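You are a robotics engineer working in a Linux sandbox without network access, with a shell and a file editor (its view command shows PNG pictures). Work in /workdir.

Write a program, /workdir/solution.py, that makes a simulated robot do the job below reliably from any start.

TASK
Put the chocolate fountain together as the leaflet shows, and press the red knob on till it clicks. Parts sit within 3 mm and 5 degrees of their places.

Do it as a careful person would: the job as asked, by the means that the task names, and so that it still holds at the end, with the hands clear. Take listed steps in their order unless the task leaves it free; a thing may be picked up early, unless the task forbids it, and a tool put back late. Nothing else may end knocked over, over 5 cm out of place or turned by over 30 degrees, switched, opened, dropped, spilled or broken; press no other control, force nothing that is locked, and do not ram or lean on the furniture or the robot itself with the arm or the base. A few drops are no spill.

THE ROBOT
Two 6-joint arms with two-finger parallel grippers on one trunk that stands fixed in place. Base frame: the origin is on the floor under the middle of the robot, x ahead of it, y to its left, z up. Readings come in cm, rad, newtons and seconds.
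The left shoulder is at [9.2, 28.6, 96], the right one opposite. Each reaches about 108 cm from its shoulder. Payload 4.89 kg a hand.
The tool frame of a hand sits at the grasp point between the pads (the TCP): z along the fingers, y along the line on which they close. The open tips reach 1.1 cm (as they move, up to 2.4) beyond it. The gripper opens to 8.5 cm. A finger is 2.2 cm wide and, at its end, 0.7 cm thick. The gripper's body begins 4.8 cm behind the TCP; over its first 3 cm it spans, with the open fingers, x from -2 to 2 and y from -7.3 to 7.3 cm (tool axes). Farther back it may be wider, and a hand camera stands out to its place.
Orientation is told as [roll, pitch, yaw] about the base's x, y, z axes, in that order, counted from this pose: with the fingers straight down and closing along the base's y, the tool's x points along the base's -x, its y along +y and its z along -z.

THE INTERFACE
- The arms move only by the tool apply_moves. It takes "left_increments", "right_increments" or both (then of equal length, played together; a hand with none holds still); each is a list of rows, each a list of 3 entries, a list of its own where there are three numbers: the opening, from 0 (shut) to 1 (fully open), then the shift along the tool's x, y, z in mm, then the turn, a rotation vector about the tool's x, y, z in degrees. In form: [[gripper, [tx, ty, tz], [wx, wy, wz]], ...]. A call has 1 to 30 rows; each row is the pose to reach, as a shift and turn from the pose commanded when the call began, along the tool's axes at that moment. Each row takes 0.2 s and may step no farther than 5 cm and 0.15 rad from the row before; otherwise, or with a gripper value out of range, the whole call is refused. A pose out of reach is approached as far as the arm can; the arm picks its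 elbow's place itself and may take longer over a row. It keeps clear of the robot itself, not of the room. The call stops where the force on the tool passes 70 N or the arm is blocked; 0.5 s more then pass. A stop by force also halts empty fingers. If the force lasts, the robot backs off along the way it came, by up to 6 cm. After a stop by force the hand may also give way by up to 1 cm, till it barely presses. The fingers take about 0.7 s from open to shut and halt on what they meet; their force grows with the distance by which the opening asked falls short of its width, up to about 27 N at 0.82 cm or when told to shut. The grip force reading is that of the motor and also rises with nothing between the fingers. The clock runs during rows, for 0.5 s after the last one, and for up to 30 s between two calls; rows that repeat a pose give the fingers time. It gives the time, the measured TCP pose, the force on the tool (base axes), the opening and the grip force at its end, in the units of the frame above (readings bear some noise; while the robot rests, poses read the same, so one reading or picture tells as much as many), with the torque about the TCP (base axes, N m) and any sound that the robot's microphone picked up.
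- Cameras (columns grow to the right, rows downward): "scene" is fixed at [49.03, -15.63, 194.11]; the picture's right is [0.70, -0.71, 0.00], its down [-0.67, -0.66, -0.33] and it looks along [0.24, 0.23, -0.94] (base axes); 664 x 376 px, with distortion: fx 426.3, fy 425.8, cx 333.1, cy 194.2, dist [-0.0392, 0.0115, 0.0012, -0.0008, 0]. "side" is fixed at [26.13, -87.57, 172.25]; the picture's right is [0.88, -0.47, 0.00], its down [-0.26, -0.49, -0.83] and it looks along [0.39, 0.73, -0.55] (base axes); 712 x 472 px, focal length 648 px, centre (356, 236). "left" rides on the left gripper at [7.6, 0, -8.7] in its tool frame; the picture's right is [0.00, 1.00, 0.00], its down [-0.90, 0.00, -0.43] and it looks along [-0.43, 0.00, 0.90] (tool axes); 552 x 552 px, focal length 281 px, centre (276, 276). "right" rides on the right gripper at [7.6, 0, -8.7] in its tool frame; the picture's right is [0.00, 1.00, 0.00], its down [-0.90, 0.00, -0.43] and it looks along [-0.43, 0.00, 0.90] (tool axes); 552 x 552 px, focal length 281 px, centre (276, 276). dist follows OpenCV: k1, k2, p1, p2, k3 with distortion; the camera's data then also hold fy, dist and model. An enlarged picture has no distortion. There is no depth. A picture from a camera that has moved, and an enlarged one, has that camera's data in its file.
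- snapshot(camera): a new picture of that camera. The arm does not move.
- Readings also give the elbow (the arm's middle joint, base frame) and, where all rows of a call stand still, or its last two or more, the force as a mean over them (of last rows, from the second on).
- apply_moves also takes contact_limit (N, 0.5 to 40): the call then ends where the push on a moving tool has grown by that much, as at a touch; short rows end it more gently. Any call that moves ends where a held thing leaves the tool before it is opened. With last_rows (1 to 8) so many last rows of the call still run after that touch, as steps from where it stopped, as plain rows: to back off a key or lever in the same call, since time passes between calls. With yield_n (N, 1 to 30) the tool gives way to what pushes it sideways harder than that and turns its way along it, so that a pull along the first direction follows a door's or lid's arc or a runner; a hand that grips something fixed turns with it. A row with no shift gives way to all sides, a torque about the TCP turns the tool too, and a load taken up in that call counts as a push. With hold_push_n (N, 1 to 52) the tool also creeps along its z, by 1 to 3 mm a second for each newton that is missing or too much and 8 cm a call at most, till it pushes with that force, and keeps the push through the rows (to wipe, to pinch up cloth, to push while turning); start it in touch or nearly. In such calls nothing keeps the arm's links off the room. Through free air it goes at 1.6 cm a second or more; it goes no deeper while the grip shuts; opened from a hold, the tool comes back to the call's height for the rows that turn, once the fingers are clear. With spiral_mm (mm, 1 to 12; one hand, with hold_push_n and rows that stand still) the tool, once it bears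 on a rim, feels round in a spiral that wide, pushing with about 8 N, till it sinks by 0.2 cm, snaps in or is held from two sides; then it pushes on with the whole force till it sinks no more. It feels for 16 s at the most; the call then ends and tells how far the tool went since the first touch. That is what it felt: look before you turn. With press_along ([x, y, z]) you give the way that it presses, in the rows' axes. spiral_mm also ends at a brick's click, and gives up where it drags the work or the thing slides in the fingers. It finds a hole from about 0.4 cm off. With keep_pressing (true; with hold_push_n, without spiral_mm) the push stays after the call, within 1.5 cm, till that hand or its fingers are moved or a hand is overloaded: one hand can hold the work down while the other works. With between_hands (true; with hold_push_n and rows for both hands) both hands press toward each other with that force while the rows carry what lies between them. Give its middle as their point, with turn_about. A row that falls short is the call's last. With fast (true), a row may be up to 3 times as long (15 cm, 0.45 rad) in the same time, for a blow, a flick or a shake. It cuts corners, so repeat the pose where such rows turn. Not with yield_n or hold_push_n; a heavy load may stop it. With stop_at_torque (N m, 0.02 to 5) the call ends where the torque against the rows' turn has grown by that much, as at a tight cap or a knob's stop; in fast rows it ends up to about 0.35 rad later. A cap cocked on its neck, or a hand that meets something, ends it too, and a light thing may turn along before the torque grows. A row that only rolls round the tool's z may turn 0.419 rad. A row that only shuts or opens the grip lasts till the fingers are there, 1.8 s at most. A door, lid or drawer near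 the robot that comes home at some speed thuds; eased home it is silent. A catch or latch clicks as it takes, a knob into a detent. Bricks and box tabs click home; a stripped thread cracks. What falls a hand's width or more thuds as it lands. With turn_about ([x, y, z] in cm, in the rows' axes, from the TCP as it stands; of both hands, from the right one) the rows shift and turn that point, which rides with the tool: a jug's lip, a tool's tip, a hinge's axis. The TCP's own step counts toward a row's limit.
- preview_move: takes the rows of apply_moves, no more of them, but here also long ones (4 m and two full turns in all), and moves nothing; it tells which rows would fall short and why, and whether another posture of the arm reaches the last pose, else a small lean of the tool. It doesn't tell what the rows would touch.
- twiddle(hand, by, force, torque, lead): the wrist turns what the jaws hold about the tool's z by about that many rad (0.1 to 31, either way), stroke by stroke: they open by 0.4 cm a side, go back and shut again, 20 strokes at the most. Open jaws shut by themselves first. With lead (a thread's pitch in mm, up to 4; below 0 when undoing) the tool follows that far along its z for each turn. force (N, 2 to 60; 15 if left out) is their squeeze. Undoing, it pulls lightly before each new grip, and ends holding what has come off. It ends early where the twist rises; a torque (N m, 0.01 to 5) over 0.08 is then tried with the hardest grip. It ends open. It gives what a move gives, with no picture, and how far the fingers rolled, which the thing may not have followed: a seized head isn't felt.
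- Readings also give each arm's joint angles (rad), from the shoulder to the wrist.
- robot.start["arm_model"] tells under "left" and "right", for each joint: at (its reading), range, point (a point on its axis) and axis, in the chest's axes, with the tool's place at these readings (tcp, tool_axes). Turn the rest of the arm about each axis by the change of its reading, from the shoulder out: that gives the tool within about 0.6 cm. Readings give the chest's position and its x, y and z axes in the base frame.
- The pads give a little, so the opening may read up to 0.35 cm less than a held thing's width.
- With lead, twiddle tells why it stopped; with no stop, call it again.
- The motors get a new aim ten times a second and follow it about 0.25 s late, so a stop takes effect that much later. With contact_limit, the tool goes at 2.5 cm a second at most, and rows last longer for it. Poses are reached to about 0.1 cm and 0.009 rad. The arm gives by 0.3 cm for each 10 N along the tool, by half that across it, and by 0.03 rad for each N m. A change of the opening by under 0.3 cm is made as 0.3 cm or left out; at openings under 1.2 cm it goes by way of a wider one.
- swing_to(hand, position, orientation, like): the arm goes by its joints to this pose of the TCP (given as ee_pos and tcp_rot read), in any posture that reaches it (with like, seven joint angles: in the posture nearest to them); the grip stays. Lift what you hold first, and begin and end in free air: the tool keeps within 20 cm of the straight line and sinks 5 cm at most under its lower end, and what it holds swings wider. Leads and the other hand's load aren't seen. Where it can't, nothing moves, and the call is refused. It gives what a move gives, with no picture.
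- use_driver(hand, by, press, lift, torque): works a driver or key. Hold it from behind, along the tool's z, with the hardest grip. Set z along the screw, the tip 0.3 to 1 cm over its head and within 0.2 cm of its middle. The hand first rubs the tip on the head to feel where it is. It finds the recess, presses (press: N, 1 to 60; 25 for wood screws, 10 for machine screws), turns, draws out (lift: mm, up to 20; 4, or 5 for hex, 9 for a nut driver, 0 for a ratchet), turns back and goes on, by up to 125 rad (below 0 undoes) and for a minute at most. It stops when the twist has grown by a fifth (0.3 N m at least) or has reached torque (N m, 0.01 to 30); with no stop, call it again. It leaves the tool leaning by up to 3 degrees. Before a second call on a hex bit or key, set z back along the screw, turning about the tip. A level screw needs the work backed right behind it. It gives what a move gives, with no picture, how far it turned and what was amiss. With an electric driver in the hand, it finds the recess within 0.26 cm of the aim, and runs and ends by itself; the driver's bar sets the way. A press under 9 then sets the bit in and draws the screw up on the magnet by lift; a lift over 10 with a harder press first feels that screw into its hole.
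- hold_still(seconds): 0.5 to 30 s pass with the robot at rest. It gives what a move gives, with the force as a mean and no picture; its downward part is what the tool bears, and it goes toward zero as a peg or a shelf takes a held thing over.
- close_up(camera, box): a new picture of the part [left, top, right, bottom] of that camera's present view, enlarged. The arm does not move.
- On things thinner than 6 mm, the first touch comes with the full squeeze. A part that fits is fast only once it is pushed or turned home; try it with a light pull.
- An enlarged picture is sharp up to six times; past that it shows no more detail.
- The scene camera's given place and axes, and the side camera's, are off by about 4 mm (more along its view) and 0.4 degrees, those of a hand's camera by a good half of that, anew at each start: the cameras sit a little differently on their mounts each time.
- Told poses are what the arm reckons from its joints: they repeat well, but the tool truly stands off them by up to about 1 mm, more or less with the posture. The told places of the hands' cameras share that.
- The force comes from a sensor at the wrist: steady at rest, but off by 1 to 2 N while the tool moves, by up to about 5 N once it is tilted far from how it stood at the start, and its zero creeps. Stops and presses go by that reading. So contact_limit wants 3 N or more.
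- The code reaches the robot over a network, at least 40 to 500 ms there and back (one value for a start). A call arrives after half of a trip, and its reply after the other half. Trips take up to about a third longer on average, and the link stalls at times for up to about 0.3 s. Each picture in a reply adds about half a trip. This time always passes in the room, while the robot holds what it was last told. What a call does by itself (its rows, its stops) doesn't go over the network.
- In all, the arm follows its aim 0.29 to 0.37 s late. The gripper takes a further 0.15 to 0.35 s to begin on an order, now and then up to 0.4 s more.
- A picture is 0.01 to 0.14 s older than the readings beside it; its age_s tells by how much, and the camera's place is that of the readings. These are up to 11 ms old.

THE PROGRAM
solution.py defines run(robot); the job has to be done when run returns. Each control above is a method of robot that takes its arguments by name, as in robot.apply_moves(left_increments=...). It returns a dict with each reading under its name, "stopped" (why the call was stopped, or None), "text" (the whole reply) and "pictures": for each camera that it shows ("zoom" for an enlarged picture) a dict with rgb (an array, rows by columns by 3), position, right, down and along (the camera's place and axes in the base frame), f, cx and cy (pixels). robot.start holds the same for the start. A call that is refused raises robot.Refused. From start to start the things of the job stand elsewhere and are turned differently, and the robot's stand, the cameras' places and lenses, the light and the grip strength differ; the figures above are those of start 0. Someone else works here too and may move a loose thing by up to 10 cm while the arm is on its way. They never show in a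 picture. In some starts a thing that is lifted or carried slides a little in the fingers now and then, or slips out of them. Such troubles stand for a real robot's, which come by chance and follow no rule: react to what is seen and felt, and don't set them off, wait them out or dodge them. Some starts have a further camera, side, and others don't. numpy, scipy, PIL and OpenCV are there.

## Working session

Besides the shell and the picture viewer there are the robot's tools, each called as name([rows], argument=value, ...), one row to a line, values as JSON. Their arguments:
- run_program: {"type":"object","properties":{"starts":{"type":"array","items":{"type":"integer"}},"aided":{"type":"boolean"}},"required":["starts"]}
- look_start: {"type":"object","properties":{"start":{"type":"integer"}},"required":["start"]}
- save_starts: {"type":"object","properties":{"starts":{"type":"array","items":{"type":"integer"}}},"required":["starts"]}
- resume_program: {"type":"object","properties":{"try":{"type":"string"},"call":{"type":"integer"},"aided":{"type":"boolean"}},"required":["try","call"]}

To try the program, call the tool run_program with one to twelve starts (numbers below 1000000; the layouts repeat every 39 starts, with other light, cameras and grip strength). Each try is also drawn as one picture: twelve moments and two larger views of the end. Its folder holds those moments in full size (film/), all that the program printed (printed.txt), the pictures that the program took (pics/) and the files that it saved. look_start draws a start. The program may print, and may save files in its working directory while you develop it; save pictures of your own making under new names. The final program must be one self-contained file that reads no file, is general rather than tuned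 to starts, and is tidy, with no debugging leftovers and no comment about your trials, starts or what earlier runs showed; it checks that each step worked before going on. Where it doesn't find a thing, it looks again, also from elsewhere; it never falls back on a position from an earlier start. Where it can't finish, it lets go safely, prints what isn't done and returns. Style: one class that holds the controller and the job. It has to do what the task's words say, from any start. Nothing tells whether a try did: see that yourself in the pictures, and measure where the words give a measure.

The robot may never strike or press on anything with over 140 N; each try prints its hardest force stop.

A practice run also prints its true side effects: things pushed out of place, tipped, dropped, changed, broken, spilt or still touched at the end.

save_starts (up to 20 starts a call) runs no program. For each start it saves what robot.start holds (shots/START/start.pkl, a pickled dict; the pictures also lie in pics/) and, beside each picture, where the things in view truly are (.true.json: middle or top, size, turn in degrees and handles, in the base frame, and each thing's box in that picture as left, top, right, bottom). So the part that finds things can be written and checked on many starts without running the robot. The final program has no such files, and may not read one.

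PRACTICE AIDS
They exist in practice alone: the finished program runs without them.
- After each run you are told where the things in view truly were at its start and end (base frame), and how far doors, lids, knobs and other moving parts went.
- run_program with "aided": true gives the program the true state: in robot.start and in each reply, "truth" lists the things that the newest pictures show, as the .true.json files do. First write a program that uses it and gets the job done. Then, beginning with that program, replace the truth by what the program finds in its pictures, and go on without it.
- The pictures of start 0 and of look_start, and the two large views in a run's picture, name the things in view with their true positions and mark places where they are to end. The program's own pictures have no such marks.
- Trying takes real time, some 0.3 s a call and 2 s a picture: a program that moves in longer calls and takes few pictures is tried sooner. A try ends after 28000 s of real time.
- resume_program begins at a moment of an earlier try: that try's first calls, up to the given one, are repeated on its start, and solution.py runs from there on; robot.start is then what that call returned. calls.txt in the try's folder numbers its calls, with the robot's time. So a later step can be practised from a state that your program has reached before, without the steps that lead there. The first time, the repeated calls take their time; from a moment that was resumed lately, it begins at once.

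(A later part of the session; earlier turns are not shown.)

```bash
cd /workdir && cat src/e_class.py
```

```text
class Setback(Exception):
    """A step didn't work and has to be tried afresh."""


class FountainBuilder:
    """Drives both arms through the leaflet's steps."""

    def __init__(self, robot):
        self.robot = robot
        self.reading = {}
        self.tool = {}
        self.clicked = False
        self.note(robot.start)
        self.arms = {hand: arm_geometry(robot.start, hand) for hand in HANDS}
        self.lenses = {camera: make_view(picture) for camera, picture in robot.start["pictures"].items()}
        self.mount = {hand: chain(inverse(self.tool[hand]), self.lenses[hand]["pose"]) for hand in HANDS}
        self.calibrated = set()
        self.opening = {hand: FULL_OPENING for hand in HANDS}
        self.held = {}
        self.board = None
        self.poses = {}
        self.fitted = ["base"]
        self.doubts = {name: 0 for name in SHAPES}

    # ------------------------------------------------------------ moving

    def note(self, reply):
        """Keep the newest readings."""
        self.reading.update(reply)
        for hand in HANDS:
            if hand + "_ee_pos" in reply:
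                self.tool[hand] = (np.array(reply[hand + "_ee_pos"], float),
                                   Rotation.from_euler("xyz", reply[hand + "_tcp_rot"]).as_matrix() @ FINGERS_DOWN)
        return reply

    def gap(self, hand):
        return self.reading[hand + "_finger_gap"]

    def push(self, hand):
        """The upward force on the tool."""
        return self.reading[hand + "_wrist_force"][2]

    def load(self, hand):
        """The pose of the part in the hand."""
        return chain(self.tool[hand], self.held[hand][1])

    def follow(self, hand, path, **options):
        """Move the tool through the poses of a path; returns why it was stopped, or None."""
        for first in range(0, len(path), 30):
            here = self.tool[hand]
            rows = [[self.opening[hand] / FULL_OPENING, (10 * to_local(here, position)).tolist(),
                     np.degrees(turn_vector(here[1].T @ axes)).tolist()] for position, axes in path[first:first + 30]]
            reply = self.note(self.robot.apply_moves(**{hand + "_increments": rows}, **options))
            if hand in self.held:
                name = self.held[hand][0]
                if name == "knob" and any(word in str(reply.get("heard")) for word in ("snap", "click")):
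                    self.clicked = np.linalg.norm(self.load(hand)[0] - self.seat(name)) < 1
                if "left the tool" in str(reply["stopped"]) or self.gap(hand) < 0.6 * STEPS[name]["width"]:
                    raise Setback("the %s slipped out of the fingers" % name)
            if reply["stopped"]:
                return reply["stopped"]
        return None

    def set_opening(self, hand, opening):
        self.opening[hand] = float(np.clip(opening, 0, FULL_OPENING))
        self.follow(hand, [self.tool[hand]] * 2)

    def glide(self, hand, goal, step=2.0):
        """Go straight to a nearby pose."""
        stop = self.follow(hand, straight_leg(self.tool[hand], goal, step))
        if stop:
            raise Setback("the %s hand was stopped: %s" % (hand, stop))

    def creep(self, hand, goal, step, limit):
        """Feel the way straight to a nearby pose in steps of a given length; returns whether it met something."""
        here = self.tool[hand]
        change = turn_vector(goal[1] @ here[1].T)
        count = int(max(np.linalg.norm(goal[0] - here[0]) / step, np.linalg.norm(change) / 0.05)) + 1
        path = [(here[0] + share * (goal[0] - here[0]), turn(share * change) @ here[1])
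                for share in np.arange(1, count + 1) / count]
        return bool(self.follow(hand, path, contact_limit=limit))

    def settle(self, hand, goal, tolerance, point=np.zeros(3)):
        """Correct the tool's pose till a point that rides with it is within tolerance of its goal.

        The arm ignores very small moves, so each correction is made as a short hop.
        """
        for _ in range(3):
            error = to_world(goal, point) - to_world(self.tool[hand], point)
            if (np.linalg.norm(error * (1, 1, 0.3)) < tolerance
                    and np.linalg.norm(turn_vector(goal[1] @ self.tool[hand][1].T)) < 0.012):
                return
            self.follow(hand, [shifted(goal, rise * UP) for rise in (0.6, 0.6, 0.3, 0)])

    # ------------------------------------------------------------ finding a way

    def room(self, spheres, skip=()):
        """Least distances from spheres to the worktop, and to the parts and what stands behind the board."""
        centres, radii = spheres[:, :3], spheres[:, 3]
        if self.board is None:
            return np.full(2, np.min(centres[:, 2] - radii) - BOARD_HEIGHT - 18)
        local = to_local(self.board, centres)
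        beyond = np.column_stack([np.abs(local[:, :2]) - np.array(BOARD_SIZE) / 2, local[:, 2]])
        board = np.linalg.norm(np.maximum(beyond, 0), axis=1) + np.minimum(beyond.max(1), 0)
        behind = BOARD_SIZE[0] / 2 + 1 - local[:, 0]
        backdrop = np.maximum.reduce([behind, 0.89 * behind + 0.45 * (local[:, 2] - 3), local[:, 2] - 26.5])
        nearest = min(np.min(backdrop - radii), 6)
        for name, pose in self.poses.items():
            near = np.linalg.norm(centres - middle(name, pose), axis=1) - radii < SHAPES[name]["span"] + nearest
            if name not in skip and near.any():
                distance = table_distance(SHAPES[name]["hull"], to_local(pose, centres[near]))
                nearest = min(nearest, np.min(distance - radii[near]))
        return np.array([np.min(np.minimum(board, local[:, 2] + BOARD_THICKNESS) - radii), nearest])

    def clearances(self, hand, pose, opening=None, skip=(), loaded=True):
        """Room (see room) around the arm, the hand and its load at a tool pose; minus infinity if out of reach."""
        joints = joints_for(self.arms[hand], pose)
        if joints is None:
            return np.full(2, -np.inf)
        opening = max(self.gap(hand), self.opening[hand]) if opening is None else opening
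        spheres = [arm_at(self.arms[hand], joints)[1] + (0, 0, 0, 0.5), placed(pose, hand_spheres(round(opening, 1)))]
        if loaded and hand in self.held:
            name, grip = self.held[hand]
            spheres.append(placed(chain(pose, grip), part_spheres(name)))
        spheres = np.vstack(spheres)
        to_other_arm = np.min(spheres[:, 1] * -self.arms[hand]["mirror"][1] - spheres[:, 3]) + 42
        return np.minimum(self.room(spheres, skip), to_other_arm)

    def clearance(self, hand, pose):
        return self.clearances(hand, pose).min()

    def passable(self, hand, path, margin, start):
        """Whether the arm can follow a path from start without a jump of its joints and with room around it."""
        joints = [joints_for(self.arms[hand], pose) for pose in path]
        if any(angles is None for angles in joints):
            return False
        first = joints_for(self.arms[hand], start)
        if np.abs(np.diff(joints if first is None else [first] + joints, axis=0)).max() > 0.6:
            return False
        halfway = [((a[0] + b[0]) / 2, turn(turn_vector(b[1] @ a[1].T) / 2) @ a[1]) for a, b in zip([start] + path, path)]
        return all(self.clearance(hand, pose) >= margin for pose in path + halfway)

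    def link(self, hand, start, goal, margin):
        """A free path in one leg, or None."""
        for laps in (0, 1, -1, None):
            path = joint_leg(self.arms[hand], start, goal) if laps is None else straight_leg(start, goal, laps=laps)
            if path and self.passable(hand, path, margin, start):
                return path
        return None

    def raised(self, hand, pose, height, away):
        """A pose at least a height over the board, farther from the fountain, and drawn in as the arm needs."""
        arm = self.arms[hand]
        offset = UP * max(BOARD_HEIGHT + height - pose[0][2], 0.1)
        if "base" in self.poses:
            offset = offset + away * unit((pose[0] - self.poses["base"][0]) * (1, 1, 0))
        inward = unit((arm["root"] * arm["mirror"] - pose[0]) * (1, 1, 0))
        options = [shifted(pose, offset + pull * inward) for pull in (0, 4, 8, 12, 18, 25)]
        return next((option for option in options if joints_for(arm, option) is not None), options[0])

    def route(self, hand, goal):
        """A free path to a pose: direct, else over the top, else by way of a place in front of the shoulder."""
        start = self.tool[hand]
        ends = [max(self.clearance(hand, pose), -0.5) - 0.2 for pose in (start, goal)]
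        near = np.linalg.norm(goal[0] - start[0]) < 12
        for margin in (2.0, 1.0, 0.4):
            path = self.link(hand, start, goal, min(margin, *ends) if near else 2.0)
            if path:
                return path
            for detour, away, height in itertools.product((0, 1), (0, 7), (16, 22, 28, 34, 40, 46)):
                over = [self.raised(hand, pose, height, away) for pose in (start, goal)]
                stops = [start, over[0]] + [self.rest_pose(hand, 20)] * detour + [over[1], goal]
                margins = [min(margin, ends[0])] + [max(margin, 1.5)] * (1 + detour) + [min(margin, ends[1])]
                if min(self.clearance(hand, pose) for pose in over) < margins[1]:
                    continue
                path = []
                for a, b, least in zip(stops, stops[1:], margins):
                    leg = self.link(hand, a, b, least)
                    if leg is None:
                        break
                    path += leg + [b]
                else:
                    return path
        return None

    def travel(self, hand, goal):
        """Go to a pose through free air."""
        path = self.route(hand, goal)
        if path is None:
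            raise Setback("no free way for the %s hand" % hand)
        stop = self.follow(hand, path + [goal])
        if stop:
            raise Setback("the %s hand was stopped on its way: %s" % (hand, stop))
        if np.linalg.norm(goal[0] - self.tool[hand][0]) > 0.5:
            self.glide(hand, goal)

    def rest_pose(self, hand, sideways=56):
        return np.array([38, -sideways * self.arms[hand]["mirror"][1], BOARD_HEIGHT + 36]), tool_axes(0, 0)

    def park(self, hand):
        if np.linalg.norm(self.tool[hand][0] - self.rest_pose(hand)[0]) > 2:
            self.travel(hand, self.rest_pose(hand))

    def viewpoint(self, hand, point, distance, yaw, tilt):
        """The tool's pose from which its camera looks straight at a point."""
        axes = tool_axes(yaw, tilt)
        position, camera = self.mount[hand]
        return point - axes @ (position + distance * camera[:, 2]), axes

    def go_and_face(self, hand, point, yaw, tilt, distance, aside=0):
        """Take the camera as near as may be to a viewpoint; returns whether a free one was found."""
        options = []
        for more_yaw, more_tilt, back in itertools.product((0, 15, -15, 30, -30), (0, -12, 12, -24), (0, 4, 9)):
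            pose = self.viewpoint(hand, point, distance + back, yaw + more_yaw, tilt + more_tilt)
            options.append((abs(more_yaw) + 2 * abs(more_tilt) + 4 * back, shifted(pose, aside * pose[1][:, 1])))
        free = (pose for _, pose in sorted(options, key=lambda option: option[0]) if self.clearance(hand, pose) > 3.5)
        pose = next((pose for pose in itertools.islice(free, 4) if self.route(hand, pose)), None)
        if pose is not None:
            self.travel(hand, pose)
        return pose is not None

    # ------------------------------------------------------------ looking

    def lens(self, camera):
        return dict(self.lenses[camera], pose=chain(self.tool[camera], self.mount[camera])) \
            if camera in HANDS else self.lenses[camera]

    def look(self, camera, point, radius, skip=()):
        """An enlarged view of a ball round a point, knowing what may be in the way."""
        lens = self.lens(camera)
        size = np.array(lens["rgb"].shape[1::-1])
        offset = to_local(lens["pose"], point)
        half = max(lens["f"] * radius * np.linalg.norm(offset) / max(offset[2], 1) ** 2, size.min() / 12)
        half = np.minimum(half * size / size.min(), size / 2)
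        pixel = np.clip(project(lens, point), half, size - half)
        box = [int(round(value)) for value in (*(pixel - half), *(pixel + half))]
        view = make_view(self.robot.close_up(camera=camera, box=box)["pictures"]["zoom"])
        view["pose"] = lens["pose"]
        view["spheres"] = np.vstack([placed(self.tool[hand], hand_spheres(round(self.gap(hand), 1))) for hand in HANDS])
        carried = [(name, self.load(hand)) for hand, (name, _) in self.held.items()]
        view["others"] = [(name, pose) for name, pose in list(self.poses.items()) + carried if name not in skip]
        return view

    def look_at(self, hand, name, pose, reach):
        return self.look(hand, middle(name, pose), SHAPES[name]["span"] + reach, [name])
```

```bash
cd /workdir && cat src/f_job.py
```

```text
    def views_from_hands(self, centre, skip):
        """Views of the worktop round a point, from the cameras of the hands that are empty."""
        views, empty = [], [hand for hand in HANDS if hand not in self.held]
        for hand in empty:
            side = -self.arms[hand]["mirror"][1]
            self.opening[hand] = FULL_OPENING
            for along in (32, 11) + (-11, -32) * (len(empty) == 1):
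                point = centre + np.array([-3, side * along, 0])
                if self.go_and_face(hand, point, 0, 0, 46):
                    views.append(self.look(hand, point, 24, skip))
            self.park(hand)
        return views

    def survey(self):
        """Find the board, the fountain and the loose parts: with the fixed camera, else with those of the hands."""
        for hand in HANDS:
            self.park(hand)
        ahead = np.array([70, 0, BOARD_HEIGHT])
        if self.board is None:
            self.board = (find_board([self.look("scene", ahead, 200)])
                          or find_board(self.views_from_hands(ahead, SHAPES)))
        if self.board is None:
            raise Setback("the board isn't to be seen")
        standing = self.fitted if len(self.fitted) > 1 else []
        loose = [name for name in SHAPES if name not in standing + [name for name, _ in self.held.values()]]
        views = [self.look("scene", to_world(self.board, np.array([-2, y, 0])), 23, loose) for y in (-28, 0, 28)]
        if standing:
            self.follow_fountain(views)
        found = self.search(loose, views)
        if any(name not in found or self.doubts[name] > 1 for name in loose):
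            found.update(self.search(loose, self.views_from_hands(self.board[0], loose)))
        for name in loose:
            self.poses.pop(name, None)
        self.poses.update(found)

    def search(self, names, views):
        """Poses of those of the loose parts that the views show."""
        found = {name: find_part(name, views, self.board, True) for name in names}
        likely = share_out(found)
        for name in names:
            usual = 0.36 if name in ("auger", "tower") else 0.5
            if name != "base" and (self.doubts[name] or likely.get(name, (0,))[0] < usual):
                found[name] = sorted(found[name] + find_part(name, views, self.board, False), key=lambda item: -item[0])
        return {name: pose for name, (_, pose) in share_out(found).items()}

    def follow_fountain(self, views):
        """Find the basin on the fountain, in case that has been moved."""
        pose, fountain = self.poses["basin"], {name: self.poses[name] for name in self.fitted}
        view = min(views, key=lambda view: np.abs(project(view, pose[0]) / view["rgb"].shape[1::-1] - 0.5).max())
        view["others"] = [item for item in fountain.items() if item[0] != "basin"]
        score, found = match_pose("basin", pose, view, 12, 0.15, True)
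        if score > 0.15 and np.linalg.norm(found[0] - pose[0]) > 1.2:
            self.shift_fountain(found[0] - pose[0])
        for view in views:
            view["others"] = [(name, self.poses[name]) for name in self.fitted]

    def shift_fountain(self, offset):
        for name in self.fitted:
            self.poses[name] = shifted(self.poses[name], offset)

    def calibrate(self, hand):
        """Learn how the hand's camera truly sits, from five views of one wide part."""
        side = -self.arms[hand]["mirror"][1]
        name = max((name for name in ("basin", "large tier", "medium tier", "base") if name in self.poses),
                   key=lambda name: (name not in self.fitted, side * self.poses[name][0][1] + SHAPES[name]["radius"]))
        self.opening[hand] = FULL_OPENING
        surveyed = pose = self.poses[name]
        sightings = []
        for yaw, tilt, aside in ((0, -5, -5), (-70, -10, 5), (0, -27, 5), (70, 10, -5), (110, 45, 5)):
            if self.go_and_face(hand, middle(name, pose), side * yaw, tilt, 22, aside):
                view = self.look_at(hand, name, pose, 3)
                trials = [shifted(pose, rise * UP) for rise in np.linspace(-0.9, 0.9, 7)]
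                found, matched = locate(name, trials, view, 3, 0.1)
                if matched < 0.65 and (not sightings or lean(pose) > 3):
                    found, matched = self.any_way(name, pose, view, 3)
                if matched > 0.65:
                    sightings.append((view, found))
                    pose = self.poses[name] = found
                elif not sightings:
                    break
        if len(sightings) < 3:
            self.doubts[name] += 1
            raise Setback("the %s isn't where it was" % name)
        error, pose, spread = solve_mount(name, sightings)
        if spread > 0.15:
            raise Setback("the views of the %s don't agree" % name)
        offset = (pose[0] - surveyed[0]) * (1, 1, 0)
        if not self.calibrated and np.linalg.norm(offset) < 1.8:
            self.board = shifted(self.board, offset)
            self.lenses["scene"]["pose"] = shifted(self.lenses["scene"]["pose"], offset)
            self.poses = {other: shifted(place, offset) for other, place in self.poses.items()}
        self.mount[hand], self.poses[name] = chain(self.mount[hand], error), pose
        self.calibrated.add(hand)

    def any_way(self, name, pose, view, reach):
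        """Fit a part that rests near a pose, in whatever way it stands or lies."""
        trials = [trial for upright in (True, False) for trial in ways_to_rest(name, middle(name, pose), self.board, upright)]
        return locate(name, trials, view, reach, 0.12)

    def examine(self, hand, name, reach):
        """Look closely at a loose part; returns whether it rests as it was thought to."""
        pose = self.poses[name]
        view = self.look_at(hand, name, pose, reach)
        found, matched = locate(name, spun(name, pose) if reach > 1 else [pose], view, reach,
                                0.04 if lean(pose) < 3 else 0.1)
        if matched < SHAPES[name]["usual"] and reach > 1:
            found, matched = max((found, matched), self.any_way(name, pose, view, reach), key=lambda item: item[1])
        if matched < SHAPES[name]["least"]:
            self.doubts[name] += 1
            raise Setback("the %s isn't where it was" % name)
        self.poses[name] = found
        return (np.linalg.norm(middle(name, found) - middle(name, pose)) < 1.2
                and found[1][:, 2] @ pose[1][:, 2] > np.cos(np.radians(6)))

    def check_grip(self, hand):
        """See how the part sits in the fingers; it may have slid or swung between the pads."""
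        name, pose = self.held[hand][0], self.load(hand)
        view = self.look_at(hand, name, pose, 0.7)
        best = locate(name, [pose], view, 0.5, 0.05, level=False)
        if best[1] < SHAPES[name]["usual"]:
            pads = to_world(self.tool[hand], (tip_reach(self.gap(hand)) - PAD) * UP)
            swings = [turn(angle * self.tool[hand][1][:, 1]) for angle in np.radians(np.arange(-42, 43, 3.5))]
            trials = [shifted((pads + axes @ (pose[0] - pads), axes @ pose[1]), -fall * UP)
                      for axes, fall in itertools.product(swings, (0, 0.8))]
            best = max(best, locate(name, trials, view, 1.0, 0.06, level=False), key=lambda item: item[1])
        if best[1] < SHAPES[name]["least"]:
            raise Setback("the %s isn't in the fingers as it should be" % name)
        self.held[hand] = (name, chain(inverse(self.tool[hand]), best[0]))

    def check_target(self, hand, name):
        """See where the part stands that is to take this one, and move the fountain's model with it."""
        target = STEPS[name]["on"]
        pose = self.poses[target]
        found, matched = locate(target, [pose], self.look_at(hand, target, pose, 2.0), 2.0, 0.003)
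        if matched < SHAPES[target]["least"]:
            raise Setback("the fountain isn't where it was")
        self.shift_fountain(found[0] - pose[0])
        return np.linalg.norm(found[0] - pose[0]) < 1.0

    def check_seated(self, hand, name):
        """Look for a part that was let go over the fountain, and count it as fitted if it is home."""
        step = STEPS[name]
        trials = [(self.on_axis(name, height), np.eye(3)) for height in (step["seat"],) + step["gates"]]
        trials = spun(name, trials[0]) + trials[1:] + ([self.poses[name]] if name in self.poses else [])
        view = self.look_at(hand, name, trials[0], 1.5)
        pose, matched = max((locate(name, some, view, 0.5, 0.04) for some in (trials[-1:], trials[:-1])),
                            key=lambda item: item[1])
        if matched < SHAPES[name]["least"]:
            return False
        self.poses[name] = pose
        if np.linalg.norm(pose[0] - self.seat(name)) < 0.35 and lean(pose) < 4 and (name != "knob" or self.clicked):
            self.fitted.append(name)
        return True

    # ------------------------------------------------------------ planning

    def on_axis(self, name, height):
        """A point on the fountain's axis, at a height as the part's step counts it."""
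        return self.poses[STEPS[name]["on"]][0] + height * UP

    def seat(self, name):
        """Where the part's foot is when it is home."""
        return self.on_axis(name, STEPS[name]["seat"])

    def merit(self, hand, poses, opening, skip):
        """How good a row of tool poses is, by room and by the joints' distance from their limits."""
        room, ease, limits = 2.5, 0.5, self.arms[hand]["limits"]
        for pose in poses:
            floor, nearest = self.clearances(hand, pose, opening, skip, loaded=False)
            if floor < 0.1 or nearest < 0.2:
                return -np.inf
            joints = joints_for(self.arms[hand], pose)
            room, ease = min(room, nearest), min(ease, *(joints - limits[:, 0]), *(limits[:, 1] - joints))
        return room + 4 * ease

    def ways_to_fit(self, hand, name, grip):
        """The yaws at which the hand can bring a part home in this grip: (merit, yaw), the best first."""
        step, ways = STEPS[name], []
        for yaw in range(-180, 180, 15):
            poses = [carrying(grip, self.on_axis(name, height), yaw)
                     for height in np.linspace(step["seat"], step["clear"] + 2.5, 5)]
            roll = (joints_for(self.arms[hand], poses[0]) if joints_for(self.arms[hand], poses[0]) is not None else [0])[-1]
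            merit = self.merit(hand, poses + [backed_off(poses[0], 6)], step["width"] + 1.2, [name])
            ways.append((merit - 0.1 * abs(roll), yaw))
        return sorted((way for way in ways if way[0] > -np.inf), reverse=True)

    def ways_to_grip(self, name):
        """The grips in which a part can be taken and brought home: (merit, hand, yaw, tilt, shallow), best first."""
        step, pose, ways = STEPS[name], self.poses[name], []
        opening = min(step["width"] + 2.0, FULL_OPENING)
        tilts = step["tilts"] if lean(pose) < 45 else SIDE_TILTS
        for hand, (rank, tilt) in itertools.product(HANDS, enumerate(tilts)):
            fits = self.ways_to_fit(hand, name, chain(inverse(grip_pose(name, pose, 0, tilt)), pose))
            for yaw in range(-180, 180, 15 if lean(pose) < 45 else 10) if fits else ():
                for shallow in (0.0, 0.25, 0.5, 0.75)[:1 if lean(pose) < 3 else 4]:
                    grasp = grip_pose(name, pose, yaw, tilt, shallow)
                    poses = [grasp, backed_off(grasp, 3), backed_off(grasp, 7), shifted(grasp, 3.5 * UP)]
                    merit = min(self.merit(hand, poses, opening, [name]), self.merit(hand, poses[:1], step["width"], [name]))
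                    if merit > -np.inf and self.clearances(hand, grasp, opening)[1] > -0.1:
                        merit += fits[0][0] - 0.3 * rank - 2 * shallow + 0.5 * (hand in self.calibrated)
                        ways.append((merit - 4 * abs(grasp[1][2, 1]), hand, yaw, tilt, shallow))
                        break
        return sorted(ways, reverse=True)

    def lookout(self, hand, name, over):
        """A pose near the one over the seat, and turned like it, from which the camera sees the target best."""
        target, best = STEPS[name]["on"], (-np.inf, over)
        for x, y in itertools.product((0, -4, 4, -8, 8, -12, 12), repeat=2):
            pose = shifted(over, np.array([x, y, 0]))
            if self.clearance(hand, pose) > 1.8:
                view = dict(self.lenses[hand], pose=chain(pose, self.mount[hand]),
                            spheres=placed(pose, hand_spheres(round(self.gap(hand), 1))),
                            others=[(part, self.poses[part]) for part in self.fitted if part != target]
                            + [(name, chain(pose, self.held[hand][1]))])
                points, _, weights = edge_points(target, self.poses[target], view, 100)
                merit = weights[unobstructed(view, points)].sum() / weights.sum() - 0.015 * np.hypot(x, y)
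                best = max(best, (merit, pose), key=lambda item: item[0])
        return best[1]

    # ------------------------------------------------------------ taking and fitting

    def take(self, name):
        """Pick a part up; returns the hand that holds it."""
        step = STEPS[name]
        for _ in range(4):
            if name not in self.poses or "base" not in self.poses:
                raise Setback("the %s isn't to be seen" % (name if "base" in self.poses else "base"))
            ways = self.ways_to_grip(name)
            if not ways:
                self.doubts[name] += 1
                raise Setback("there is no way to grip the %s" % name)
            _, hand, *grip = ways[0]
            self.park(HANDS[hand == "left"])
            if hand not in self.calibrated:
                self.calibrate(hand)
                continue
            self.opening[hand] = min(step["width"] + 2.0, FULL_OPENING)
            self.travel(hand, backed_off(grip_pose(name, self.poses[name], *grip), 7))
            if self.examine(hand, name, 2.5):
                break
        else:
            raise Setback("the %s doesn't keep still" % name)
        if self.creep(hand, grip_pose(name, self.poses[name], *grip), 0.5, 5):
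            raise Setback("the hand met something at the %s" % name)
        self.examine(hand, name, 0.6)
        self.settle(hand, grip_pose(name, self.poses[name], *grip), 0.08)
        self.set_opening(hand, 0)
        if not -0.5 < self.gap(hand) - step["width"] < 0.3:
            raise Setback("the grip on the %s reads %.1f cm" % (name, self.gap(hand)))
        self.held[hand] = (name, chain(inverse(self.tool[hand]), self.poses.pop(name)))
        self.glide(hand, shifted(self.tool[hand], 3.5 * UP), 0.8)
        self.draw_off(hand)
        return hand

    def draw_off(self, hand):
        """If the part in the hand is threaded on the fountain, lift it clear."""
        name = self.held[hand][0]
        offset = self.on_axis(name, STEPS[name]["clear"] + 2.5) - self.load(hand)[0]
        if offset[2] > 0.5 and np.linalg.norm(offset[:2]) < 2.5:
            self.creep(hand, shifted(self.tool[hand], offset[2] * UP), 0.5, 10)

    def aim(self, hand, yaw, height):
        """The tool's pose with the part in it upright on the fountain's axis."""
        name, grip = self.held[hand]
        return carrying(grip, self.on_axis(name, height), yaw)

    def lower(self, hand, height, step, limit):
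        """Let the part straight down till its foot is at a height; returns whether it met something."""
        fall = (self.load(hand)[0] - self.on_axis(self.held[hand][0], height))[2]
        return fall > 0.05 and self.creep(hand, shifted(self.tool[hand], -fall * UP), step, limit)

    def enter(self, hand, yaw, gate):
        """Line the part up just over a close fit and ease it in."""
        name = self.held[hand][0]
        step = STEPS[name]
        inside = max(gate - 0.55, step["seat"] + 0.2)
        for attempt in range(4):
            self.check_grip(hand)
            self.settle(hand, self.aim(hand, yaw, gate + 0.4), 0.035, to_world(self.held[hand][1], step["bore"] * UP))
            if not self.lower(hand, inside, 0.1, 5):
                return
            if attempt:
                self.follow(hand, [self.tool[hand]] * 3, hold_push_n=8, spiral_mm=2 + attempt,
                            press_along=(self.tool[hand][1].T @ -UP).tolist())
                self.check_grip(hand)
                if (self.load(hand)[0] - self.on_axis(name, inside))[2] < 0.1:
                    return
            self.glide(hand, self.aim(hand, yaw, gate + 0.4), 0.5)
        raise Setback("the %s catches on an edge" % name)

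    def fit(self, hand, name):
        """Bring the part in the hand home and let go of it."""
        step = STEPS[name]
        for _ in range(3):
            ways = self.ways_to_fit(hand, name, self.held[hand][1])
            if not ways:
                raise Setback("there is no way to fit the %s in this grip" % name)
            yaw = ways[0][1]
            self.travel(hand, self.lookout(hand, name, self.aim(hand, yaw, step["clear"] + 2.5)))
            self.check_grip(hand)
            if self.check_target(hand, name):
                break
        self.travel(hand, self.aim(hand, yaw, step["clear"] + 2.5))
        for gate in step["gates"]:
            if self.creep(hand, self.aim(hand, yaw, gate + 0.45), 0.5, 5):
                raise Setback("the %s met something on its way down" % name)
            self.enter(hand, yaw, gate)
        if not self.lower(hand, step["seat"] + 0.35, 0.3, 5):
            self.lower(hand, step["seat"] - 0.35, 0.08, 4)
        if name == "knob":
            self.press(hand)
        self.check_grip(hand)
        if np.linalg.norm(self.load(hand)[0] - self.seat(name)) > 0.4:
            raise Setback("the %s didn't go all the way down" % name)
        self.let_go(hand)
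        if not self.check_seated(hand, name) or name not in self.fitted:
            raise Setback("the %s doesn't sit in its place" % name)

    def press(self, hand):
        """Push down, a little harder each time, till the knob clicks; then take the push off again."""
        rest, sunk = self.push(hand), 0
        while not self.clicked and self.push(hand) < 32 and sunk < 10:
            self.follow(hand, [shifted(self.tool[hand], -fall * UP) for fall in (0.1, 0.2, 0.2)])
            sunk += 1
        while self.push(hand) > rest + 1 and sunk > 0:
            self.follow(hand, [shifted(self.tool[hand], 0.2 * UP)] * 2)
            sunk -= 1

    def let_go(self, hand):
        """Open the fingers a little and draw the hand back."""
        if hand in self.held:
            self.poses[self.held[hand][0]] = self.load(hand)
            del self.held[hand]
        self.set_opening(hand, self.gap(hand) + 1.3)
        self.glide(hand, backed_off(self.tool[hand], 6), 1.5)

    # ------------------------------------------------------------ the job

    def recover(self):
        """Get clear after a setback and look at everything afresh."""
        self.note(self.robot.hold_still(seconds=1.5))
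        for hand in HANDS:
            name = self.held.get(hand, (None,))[0]
            if name and self.gap(hand) < 0.6 * STEPS[name]["width"]:
                over_fountain = np.linalg.norm((self.load(hand)[0] - self.seat(name))[:2]) < 2.5
                del self.held[hand]
                self.doubts[name] = 1
                self.set_opening(hand, STEPS[name]["width"] + 1.3)
                self.glide(hand, backed_off(self.tool[hand], 6), 1.5)
                if over_fountain:
                    self.check_seated(hand, name)
            elif name:
                self.draw_off(hand)
            elif self.clearance(hand, self.tool[hand]) < 1.5:
                self.let_go(hand)
        self.survey()

    def build(self):
        if self.board is None:
            self.survey()
        for name in STEPS:
            for attempt in range(4):
                if name in self.fitted:
                    break
                try:
                    if attempt:
                        self.recover()
                    if name not in self.fitted:
                        hand = next((hand for hand, load in self.held.items() if load[0] == name), None) or self.take(name)
                        self.fit(hand, name)
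                except Setback:
                    pass
            if name not in self.fitted:
                return
        for hand in HANDS:
            self.park(hand)
```

```bash
cd /workdir && cat dev/w.py dev/lib.py dev/mk.sh dev/sum.sh dev/x2.py dev/mont.py
```

```text
# ---- development wrapper
import pickle, os, sys, time, traceback, glob
np.set_printoptions(precision=2, suppress=True, linewidth=200)
NAMES={'fountain base':'base','chocolate basin':'basin','white auger':'auger','fountain tower':'tower','red auger knob':'knob'}
def overlay(view,items,label=''):
    im=view['rgb'][:,:,::-1].copy()
    for name,pose in items:
        P,T,w=edge_points(name,pose,view,420); k=unobstructed(view,P)
        if k.sum()<3: continue
        uv,N=picture_normals(view,P[k],T[k]); o,d=nearest_edges(view,uv,N,2.5)
        for u,oo,dd in zip(uv,o,d): cv2.circle(im,tuple(int(v) for v in np.round(u*8)),8,(0,255,0) if abs(oo)<1.2 and dd>.25 else (255,0,255),-1,cv2.LINE_AA,3)
    cv2.putText(im,label,(3,16),0,.55,(0,0,0),3); cv2.putText(im,label,(3,16),0,.55,(0,255,255),1)
    return im
import builtins
LOG=open('log.txt','w',buffering=1)
def print(*a,**k):
    builtins.print(*a,file=LOG)
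class Spy:
    def __init__(s,robot):
        s.r=robot; s.n=0; s.truth={}; s.Refused=robot.Refused; s.start=robot.start; s.b=None; s.t=0; s.see(robot.start); s.states={}
    def see(s,rep):
        for t in rep.get('truth') or []:
            if 'size' in t:
                n=NAMES.get(t['name'],t['name']); o=s.truth.get(n); s.truth[n]=t
                if o and s.b and n not in [x[0] for x in s.b.held.values()] and (np.linalg.norm(np.subtract(o['centre'],t['centre']))>.45 or abs(o['tilt']-t['tilt'])>8):
                    print(f'** [{s.n}] truth moved',n,o['centre'],o['tilt'],'->',t['centre'],t['tilt'])
    def __getattr__(s,k):
        f=getattr(s.r,k)
        def g(*a,**kw):
            s.n+=1; rep=f(*a,**kw); s.see(rep); s.t=rep.get('time_s',s.t)
            if k=='apply_moves' or k=='hold_still':
                h='left' if 'left_increments' in kw else 'right'
                extra=[l for l in rep['text'].splitlines() if any(w in l.lower() for w in ('heard','spiral','sank','felt'))]
                if rep['stopped'] or extra or any(x in kw for x in ('contact_limit','hold_push_n')):
                    rows=kw.get(h+'_increments',[[0,[0,0,0]]])
                    print(f"   [{s.n}] {h} n{len(rows)} d{np.linalg.norm(rows[-1][1]):.1f} pos",np.array(rep[h+'_ee_pos']),'F',np.array(rep[h+'_wrist_force']),'gap',rep[h+'_finger_gap'],(rep['stopped'] or '')[:60],extra or '')
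            return rep
        return g
SPY=None; CNT=[0]
_fit=fit_pose; LAST=[]
def fit_pose(name,pose,views,slack,reach=0.2):
    out=_fit(name,pose,views,slack,reach); LAST.append((name,out,views[0])); return out
def tr(name,pose):
    t=SPY.truth.get(name)
    return '' if t is None else f"err {middle(name,pose)-t['centre']} ttilt {t['tilt']}"
def keep(tag):
    if not LAST: return ''
    name,(pose,m,s),view=max(LAST,key=lambda l:l[1][1]); LAST.clear(); CNT[0]+=1
    os.makedirs('ov',exist_ok=True)
    cv2.imwrite(f'ov/{CNT[0]:03d}.jpg',overlay(view,[(name,pose)],f'{CNT[0]} {tag} {name} {m:.2f}'))
    if os.path.exists('/workdir/dev/KEEP'): pickle.dump((name,pose,{k:v for k,v in view.items() if k not in('gx','gy','maps')}),open(f'ov/{CNT[0]:03d}.pkl','wb'))
    return f"#{CNT[0]} {name} m{m:.2f} s{s:.2f} foot {pose[0]} lean {lean(pose):.1f} {tr(name,pose)}"
def wrap(meth,after=None,before=None):
    if not hasattr(FountainBuilder,meth): return
    f=getattr(FountainBuilder,meth)
    def g(self,*a,**k):
        if before: before(self,*a,**k)
        try: out=f(self,*a,**k)
        except Setback as e:
            if not getattr(e,'told',0): print(f'!! [{SPY.n}] Setback in {meth}:',e,keep('fail')); e.told=1
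            raise
        if after: after(self,out,*a,**k)
        return out
    setattr(FountainBuilder,meth,g)
def snap(self,tag):
    st={k:v for k,v in self.__dict__.items() if k!='robot'}
    st['reading']={k:v for k,v in st['reading'].items() if k not in('pictures','truth')}
    st['lenses']={c:{**l,'gx':None,'gy':None,'maps':{},'rgb':np.zeros(l['rgb'].shape[:2]+(0,))} for c,l in st['lenses'].items()}
    pickle.dump((st,SPY.n),open(f'state_{SPY.n:03d}.pkl','wb'))
    print(f'== [{SPY.n}] t{SPY.t:.0f}',tag)
_loc=locate
def locate(name,trials,view,reach,give,level=True):
    LAST.clear(); o=_loc(name,trials,view,reach,give,level); who=sys._getframe(1).f_code.co_name
    who='seated' if who=='<genexpr>' else who
    print(f'  {who}({len(trials)})',keep(who)); return o
wrap('check_grip',lambda s,o,h,*a,**k:print('      in tool',s.held[h][1][0],s.held[h][1][1][:,2]))
wrap('settle',lambda s,o,h,g,t,p=np.zeros(3):print(f'  settle {SPY.n-s._n}',to_world(g,p)-to_world(s.tool[h],p),1000*turn_vector(g[1]@s.tool[h][1].T)),lambda s,*a,**k:setattr(s,'_n',SPY.n))
wrap('survey',lambda s,o,*a,**k:print('  survey',s.board[0],' '.join(f"{n[:3]} {(middle(n,p)-SPY.truth[n]['centre']).round(1) if n in SPY.truth else p[0].round(1)}"+(f' L{lean(p):.0f}' if lean(p)>3 else '') for n,p in s.poses.items() if n not in s.fitted[1:])))
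wrap('calibrate',lambda s,o,h:print('  mount',h,s.mount[h][0],s.mount[h][1][:,2]*10))
wrap('ways_to_grip',lambda s,o,*a,**k:print('  ways',len(o),[(round(float(w[0]),1),*w[1:]) for w in o[:2]]))
wrap('take',None,lambda s,n,*a,**k:snap(s,'take '+n))
wrap('fit',None,lambda s,h,n,*a,**k:snap(s,f'fit {n} {h}'))
for m in ('build','travel','follow','examine','enter','check_target','glide'): wrap(m)
wrap('recover',None,lambda s,*a,**k:snap(s,'recover'))
_sm=solve_mount
def solve_mount(*a):
    o=_sm(*a); print('  solve_mount spread %.3f'%o[2],o[1][0],tr(a[0],o[1])); return o
def run(robot):
    global SPY
    SPY=Spy(robot); t0=time.process_time()
    if robot.start['time_s']>0:
        st,n=pickle.load(open(open('/workdir/dev/RESUME').read().strip(),'rb'))
        b=FountainBuilder.__new__(FountainBuilder); b.__dict__.update(st); b.robot=SPY; SPY.n=n; b.note(robot.start)
    else: b=FountainBuilder(SPY)
    SPY.b=b
    try: (EXPERIMENT(b) if 'EXPERIMENT' in globals() else b.build())
    except Exception: traceback.print_exc(file=LOG); builtins.print('CRASH')
    print('end',b.fitted,b.clicked,SPY.n,'t',SPY.t,'cpu %.0f'%(time.process_time()-t0))
import glob as _g
exec(''.join(open(f).read() for f in sorted(_g.glob('/workdir/src/*.py'))))
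import pickle,json,sys,time,os
sys.path.insert(0,'/workdir/dev')
from mont import mont
np.set_printoptions(precision=3,suppress=True,linewidth=170)
NAMES={'fountain base':'base','chocolate basin':'basin','white auger':'auger','fountain tower':'tower','red auger knob':'knob','shaft':'base'}
def overlay(view,items,label=''):
    im=view['rgb'][:,:,::-1].copy()
    for name,pose in items:
        P,T,w=edge_points(name,pose,view,420); k=unobstructed(view,P)
        if k.sum()<3: continue
        uv,N=picture_normals(view,P[k],T[k]); o,d=nearest_edges(view,uv,N,2.5)
        for u,oo,dd in zip(uv,o,d): cv2.circle(im,tuple(int(v) for v in np.round(u*8)),8,(0,255,0) if abs(oo)<1.2 and dd>.25 else (255,0,255),-1,cv2.LINE_AA,3)
    cv2.putText(im,label,(3,16),0,.55,(0,0,0),3); cv2.putText(im,label,(3,16),0,.55,(0,255,255),1)
    return im
def load_state(f):
    st,n=pickle.load(open(f,'rb')); b=FountainBuilder.__new__(FountainBuilder); b.__dict__.update(st); b.robot=None; return b
def yt(pose):
    yaw=np.arctan2(-pose[1][0,1],pose[1][1,1]); z=turn(-yaw*UP)@pose[1][:,2]
    return round(np.degrees(yaw)),round(np.degrees(np.arctan2(-z[0],-z[2])))
#!/bin/bash
cd /workdir; cat src/*.py > solution.py; for f in "$@"; do echo >> solution.py; cat dev/$f >> solution.py; done; python3 -m py_compile solution.py
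#!/bin/bash
# summary of the logs of a run number
for d in /workdir/runs/$1_start*; do echo "#### $(basename $d)"; grep -E '^(!!|\*\*|end|XX|Trace|[A-Za-z]*Error|.*Refused)|recover' $d/log.txt | cut -c1-${2:-170}; done
# tolerance experiment on one start: try each gate with deliberate offsets, then the spiral; press on each seat
if os.getcwd().endswith('start12'):
    _enter=FountainBuilder.enter
    def enter(self,hand,yaw,gate):
        name=self.held[hand][0]; step=STEPS[name]; inside=max(gate-.55,step['seat']+.2)
        for off in (.1,.2,.3):
            self.check_grip(hand)
            self.settle(hand,shifted(self.aim(hand,yaw,gate+.4),np.array([off*.7,off*.7,0])),.035,to_world(self.held[hand][1],step['bore']*UP))
            r=self.lower(hand,inside,.1,5)
            print('XX',name,gate,off,'stopped' if r else 'passed',self.load(hand)[0]-self.on_axis(name,gate),self.reading[hand+'_wrist_force'])
            if r and off>.15:
                self.follow(hand,[self.tool[hand]]*3,hold_push_n=8,spiral_mm=4,press_along=(self.tool[hand][1].T@-UP).tolist())
                print('XX text',[l for l in self.reading['text'].splitlines() if not l.startswith(('left','right','chest'))])
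                self.check_grip(hand); print('XX spiral',self.load(hand)[0]-self.on_axis(name,gate),self.reading[hand+'_wrist_force'])
                self.glide(hand,shifted(self.tool[hand],UP*(self.on_axis(name,gate+.7)-self.load(hand)[0])[2]),.4)
                break
            self.glide(hand,shifted(self.tool[hand],UP*(self.on_axis(name,gate+.45)-self.load(hand)[0])[2]),.4)
        _enter(self,hand,yaw,gate)
    FountainBuilder.enter=enter
if os.getcwd().endswith('start13'):
    _lg=FountainBuilder.let_go
    def let_go(self,hand):
        if hand in self.held and self.held[hand][0]!='knob':
            z=self.tool[hand][0][2]; self.press(hand); self.check_grip(hand); print('XX pressed',self.held[hand][0],self.tool[hand][0][2]-z,self.load(hand)[0]-self.seat(self.held[hand][0]))
        _lg(self,hand)
    FountainBuilder.let_go=let_go
import sys, cv2, numpy as np
def mont(files, out, cols, w):
    ims=[]
    for f in files:
        im=cv2.imread(f) if isinstance(f,str) else f
        h=int(im.shape[0]*w/im.shape[1]); ims.append(cv2.resize(im,(w,h),interpolation=cv2.INTER_AREA if w<im.shape[1] else cv2.INTER_CUBIC))
    H=max(i.shape[0] for i in ims)
    rows=(len(ims)+cols-1)//cols
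    M=np.zeros((rows*H,cols*w,3),np.uint8)
    for k,im in enumerate(ims):
        M[(k//cols)*H:(k//cols)*H+im.shape[0],(k%cols)*w:(k%cols+1)*w]=im
    cv2.imwrite(out,M)
if __name__=='__main__':
    mont(sys.argv[4:],sys.argv[1],int(sys.argv[2]),int(sys.argv[3]))
```

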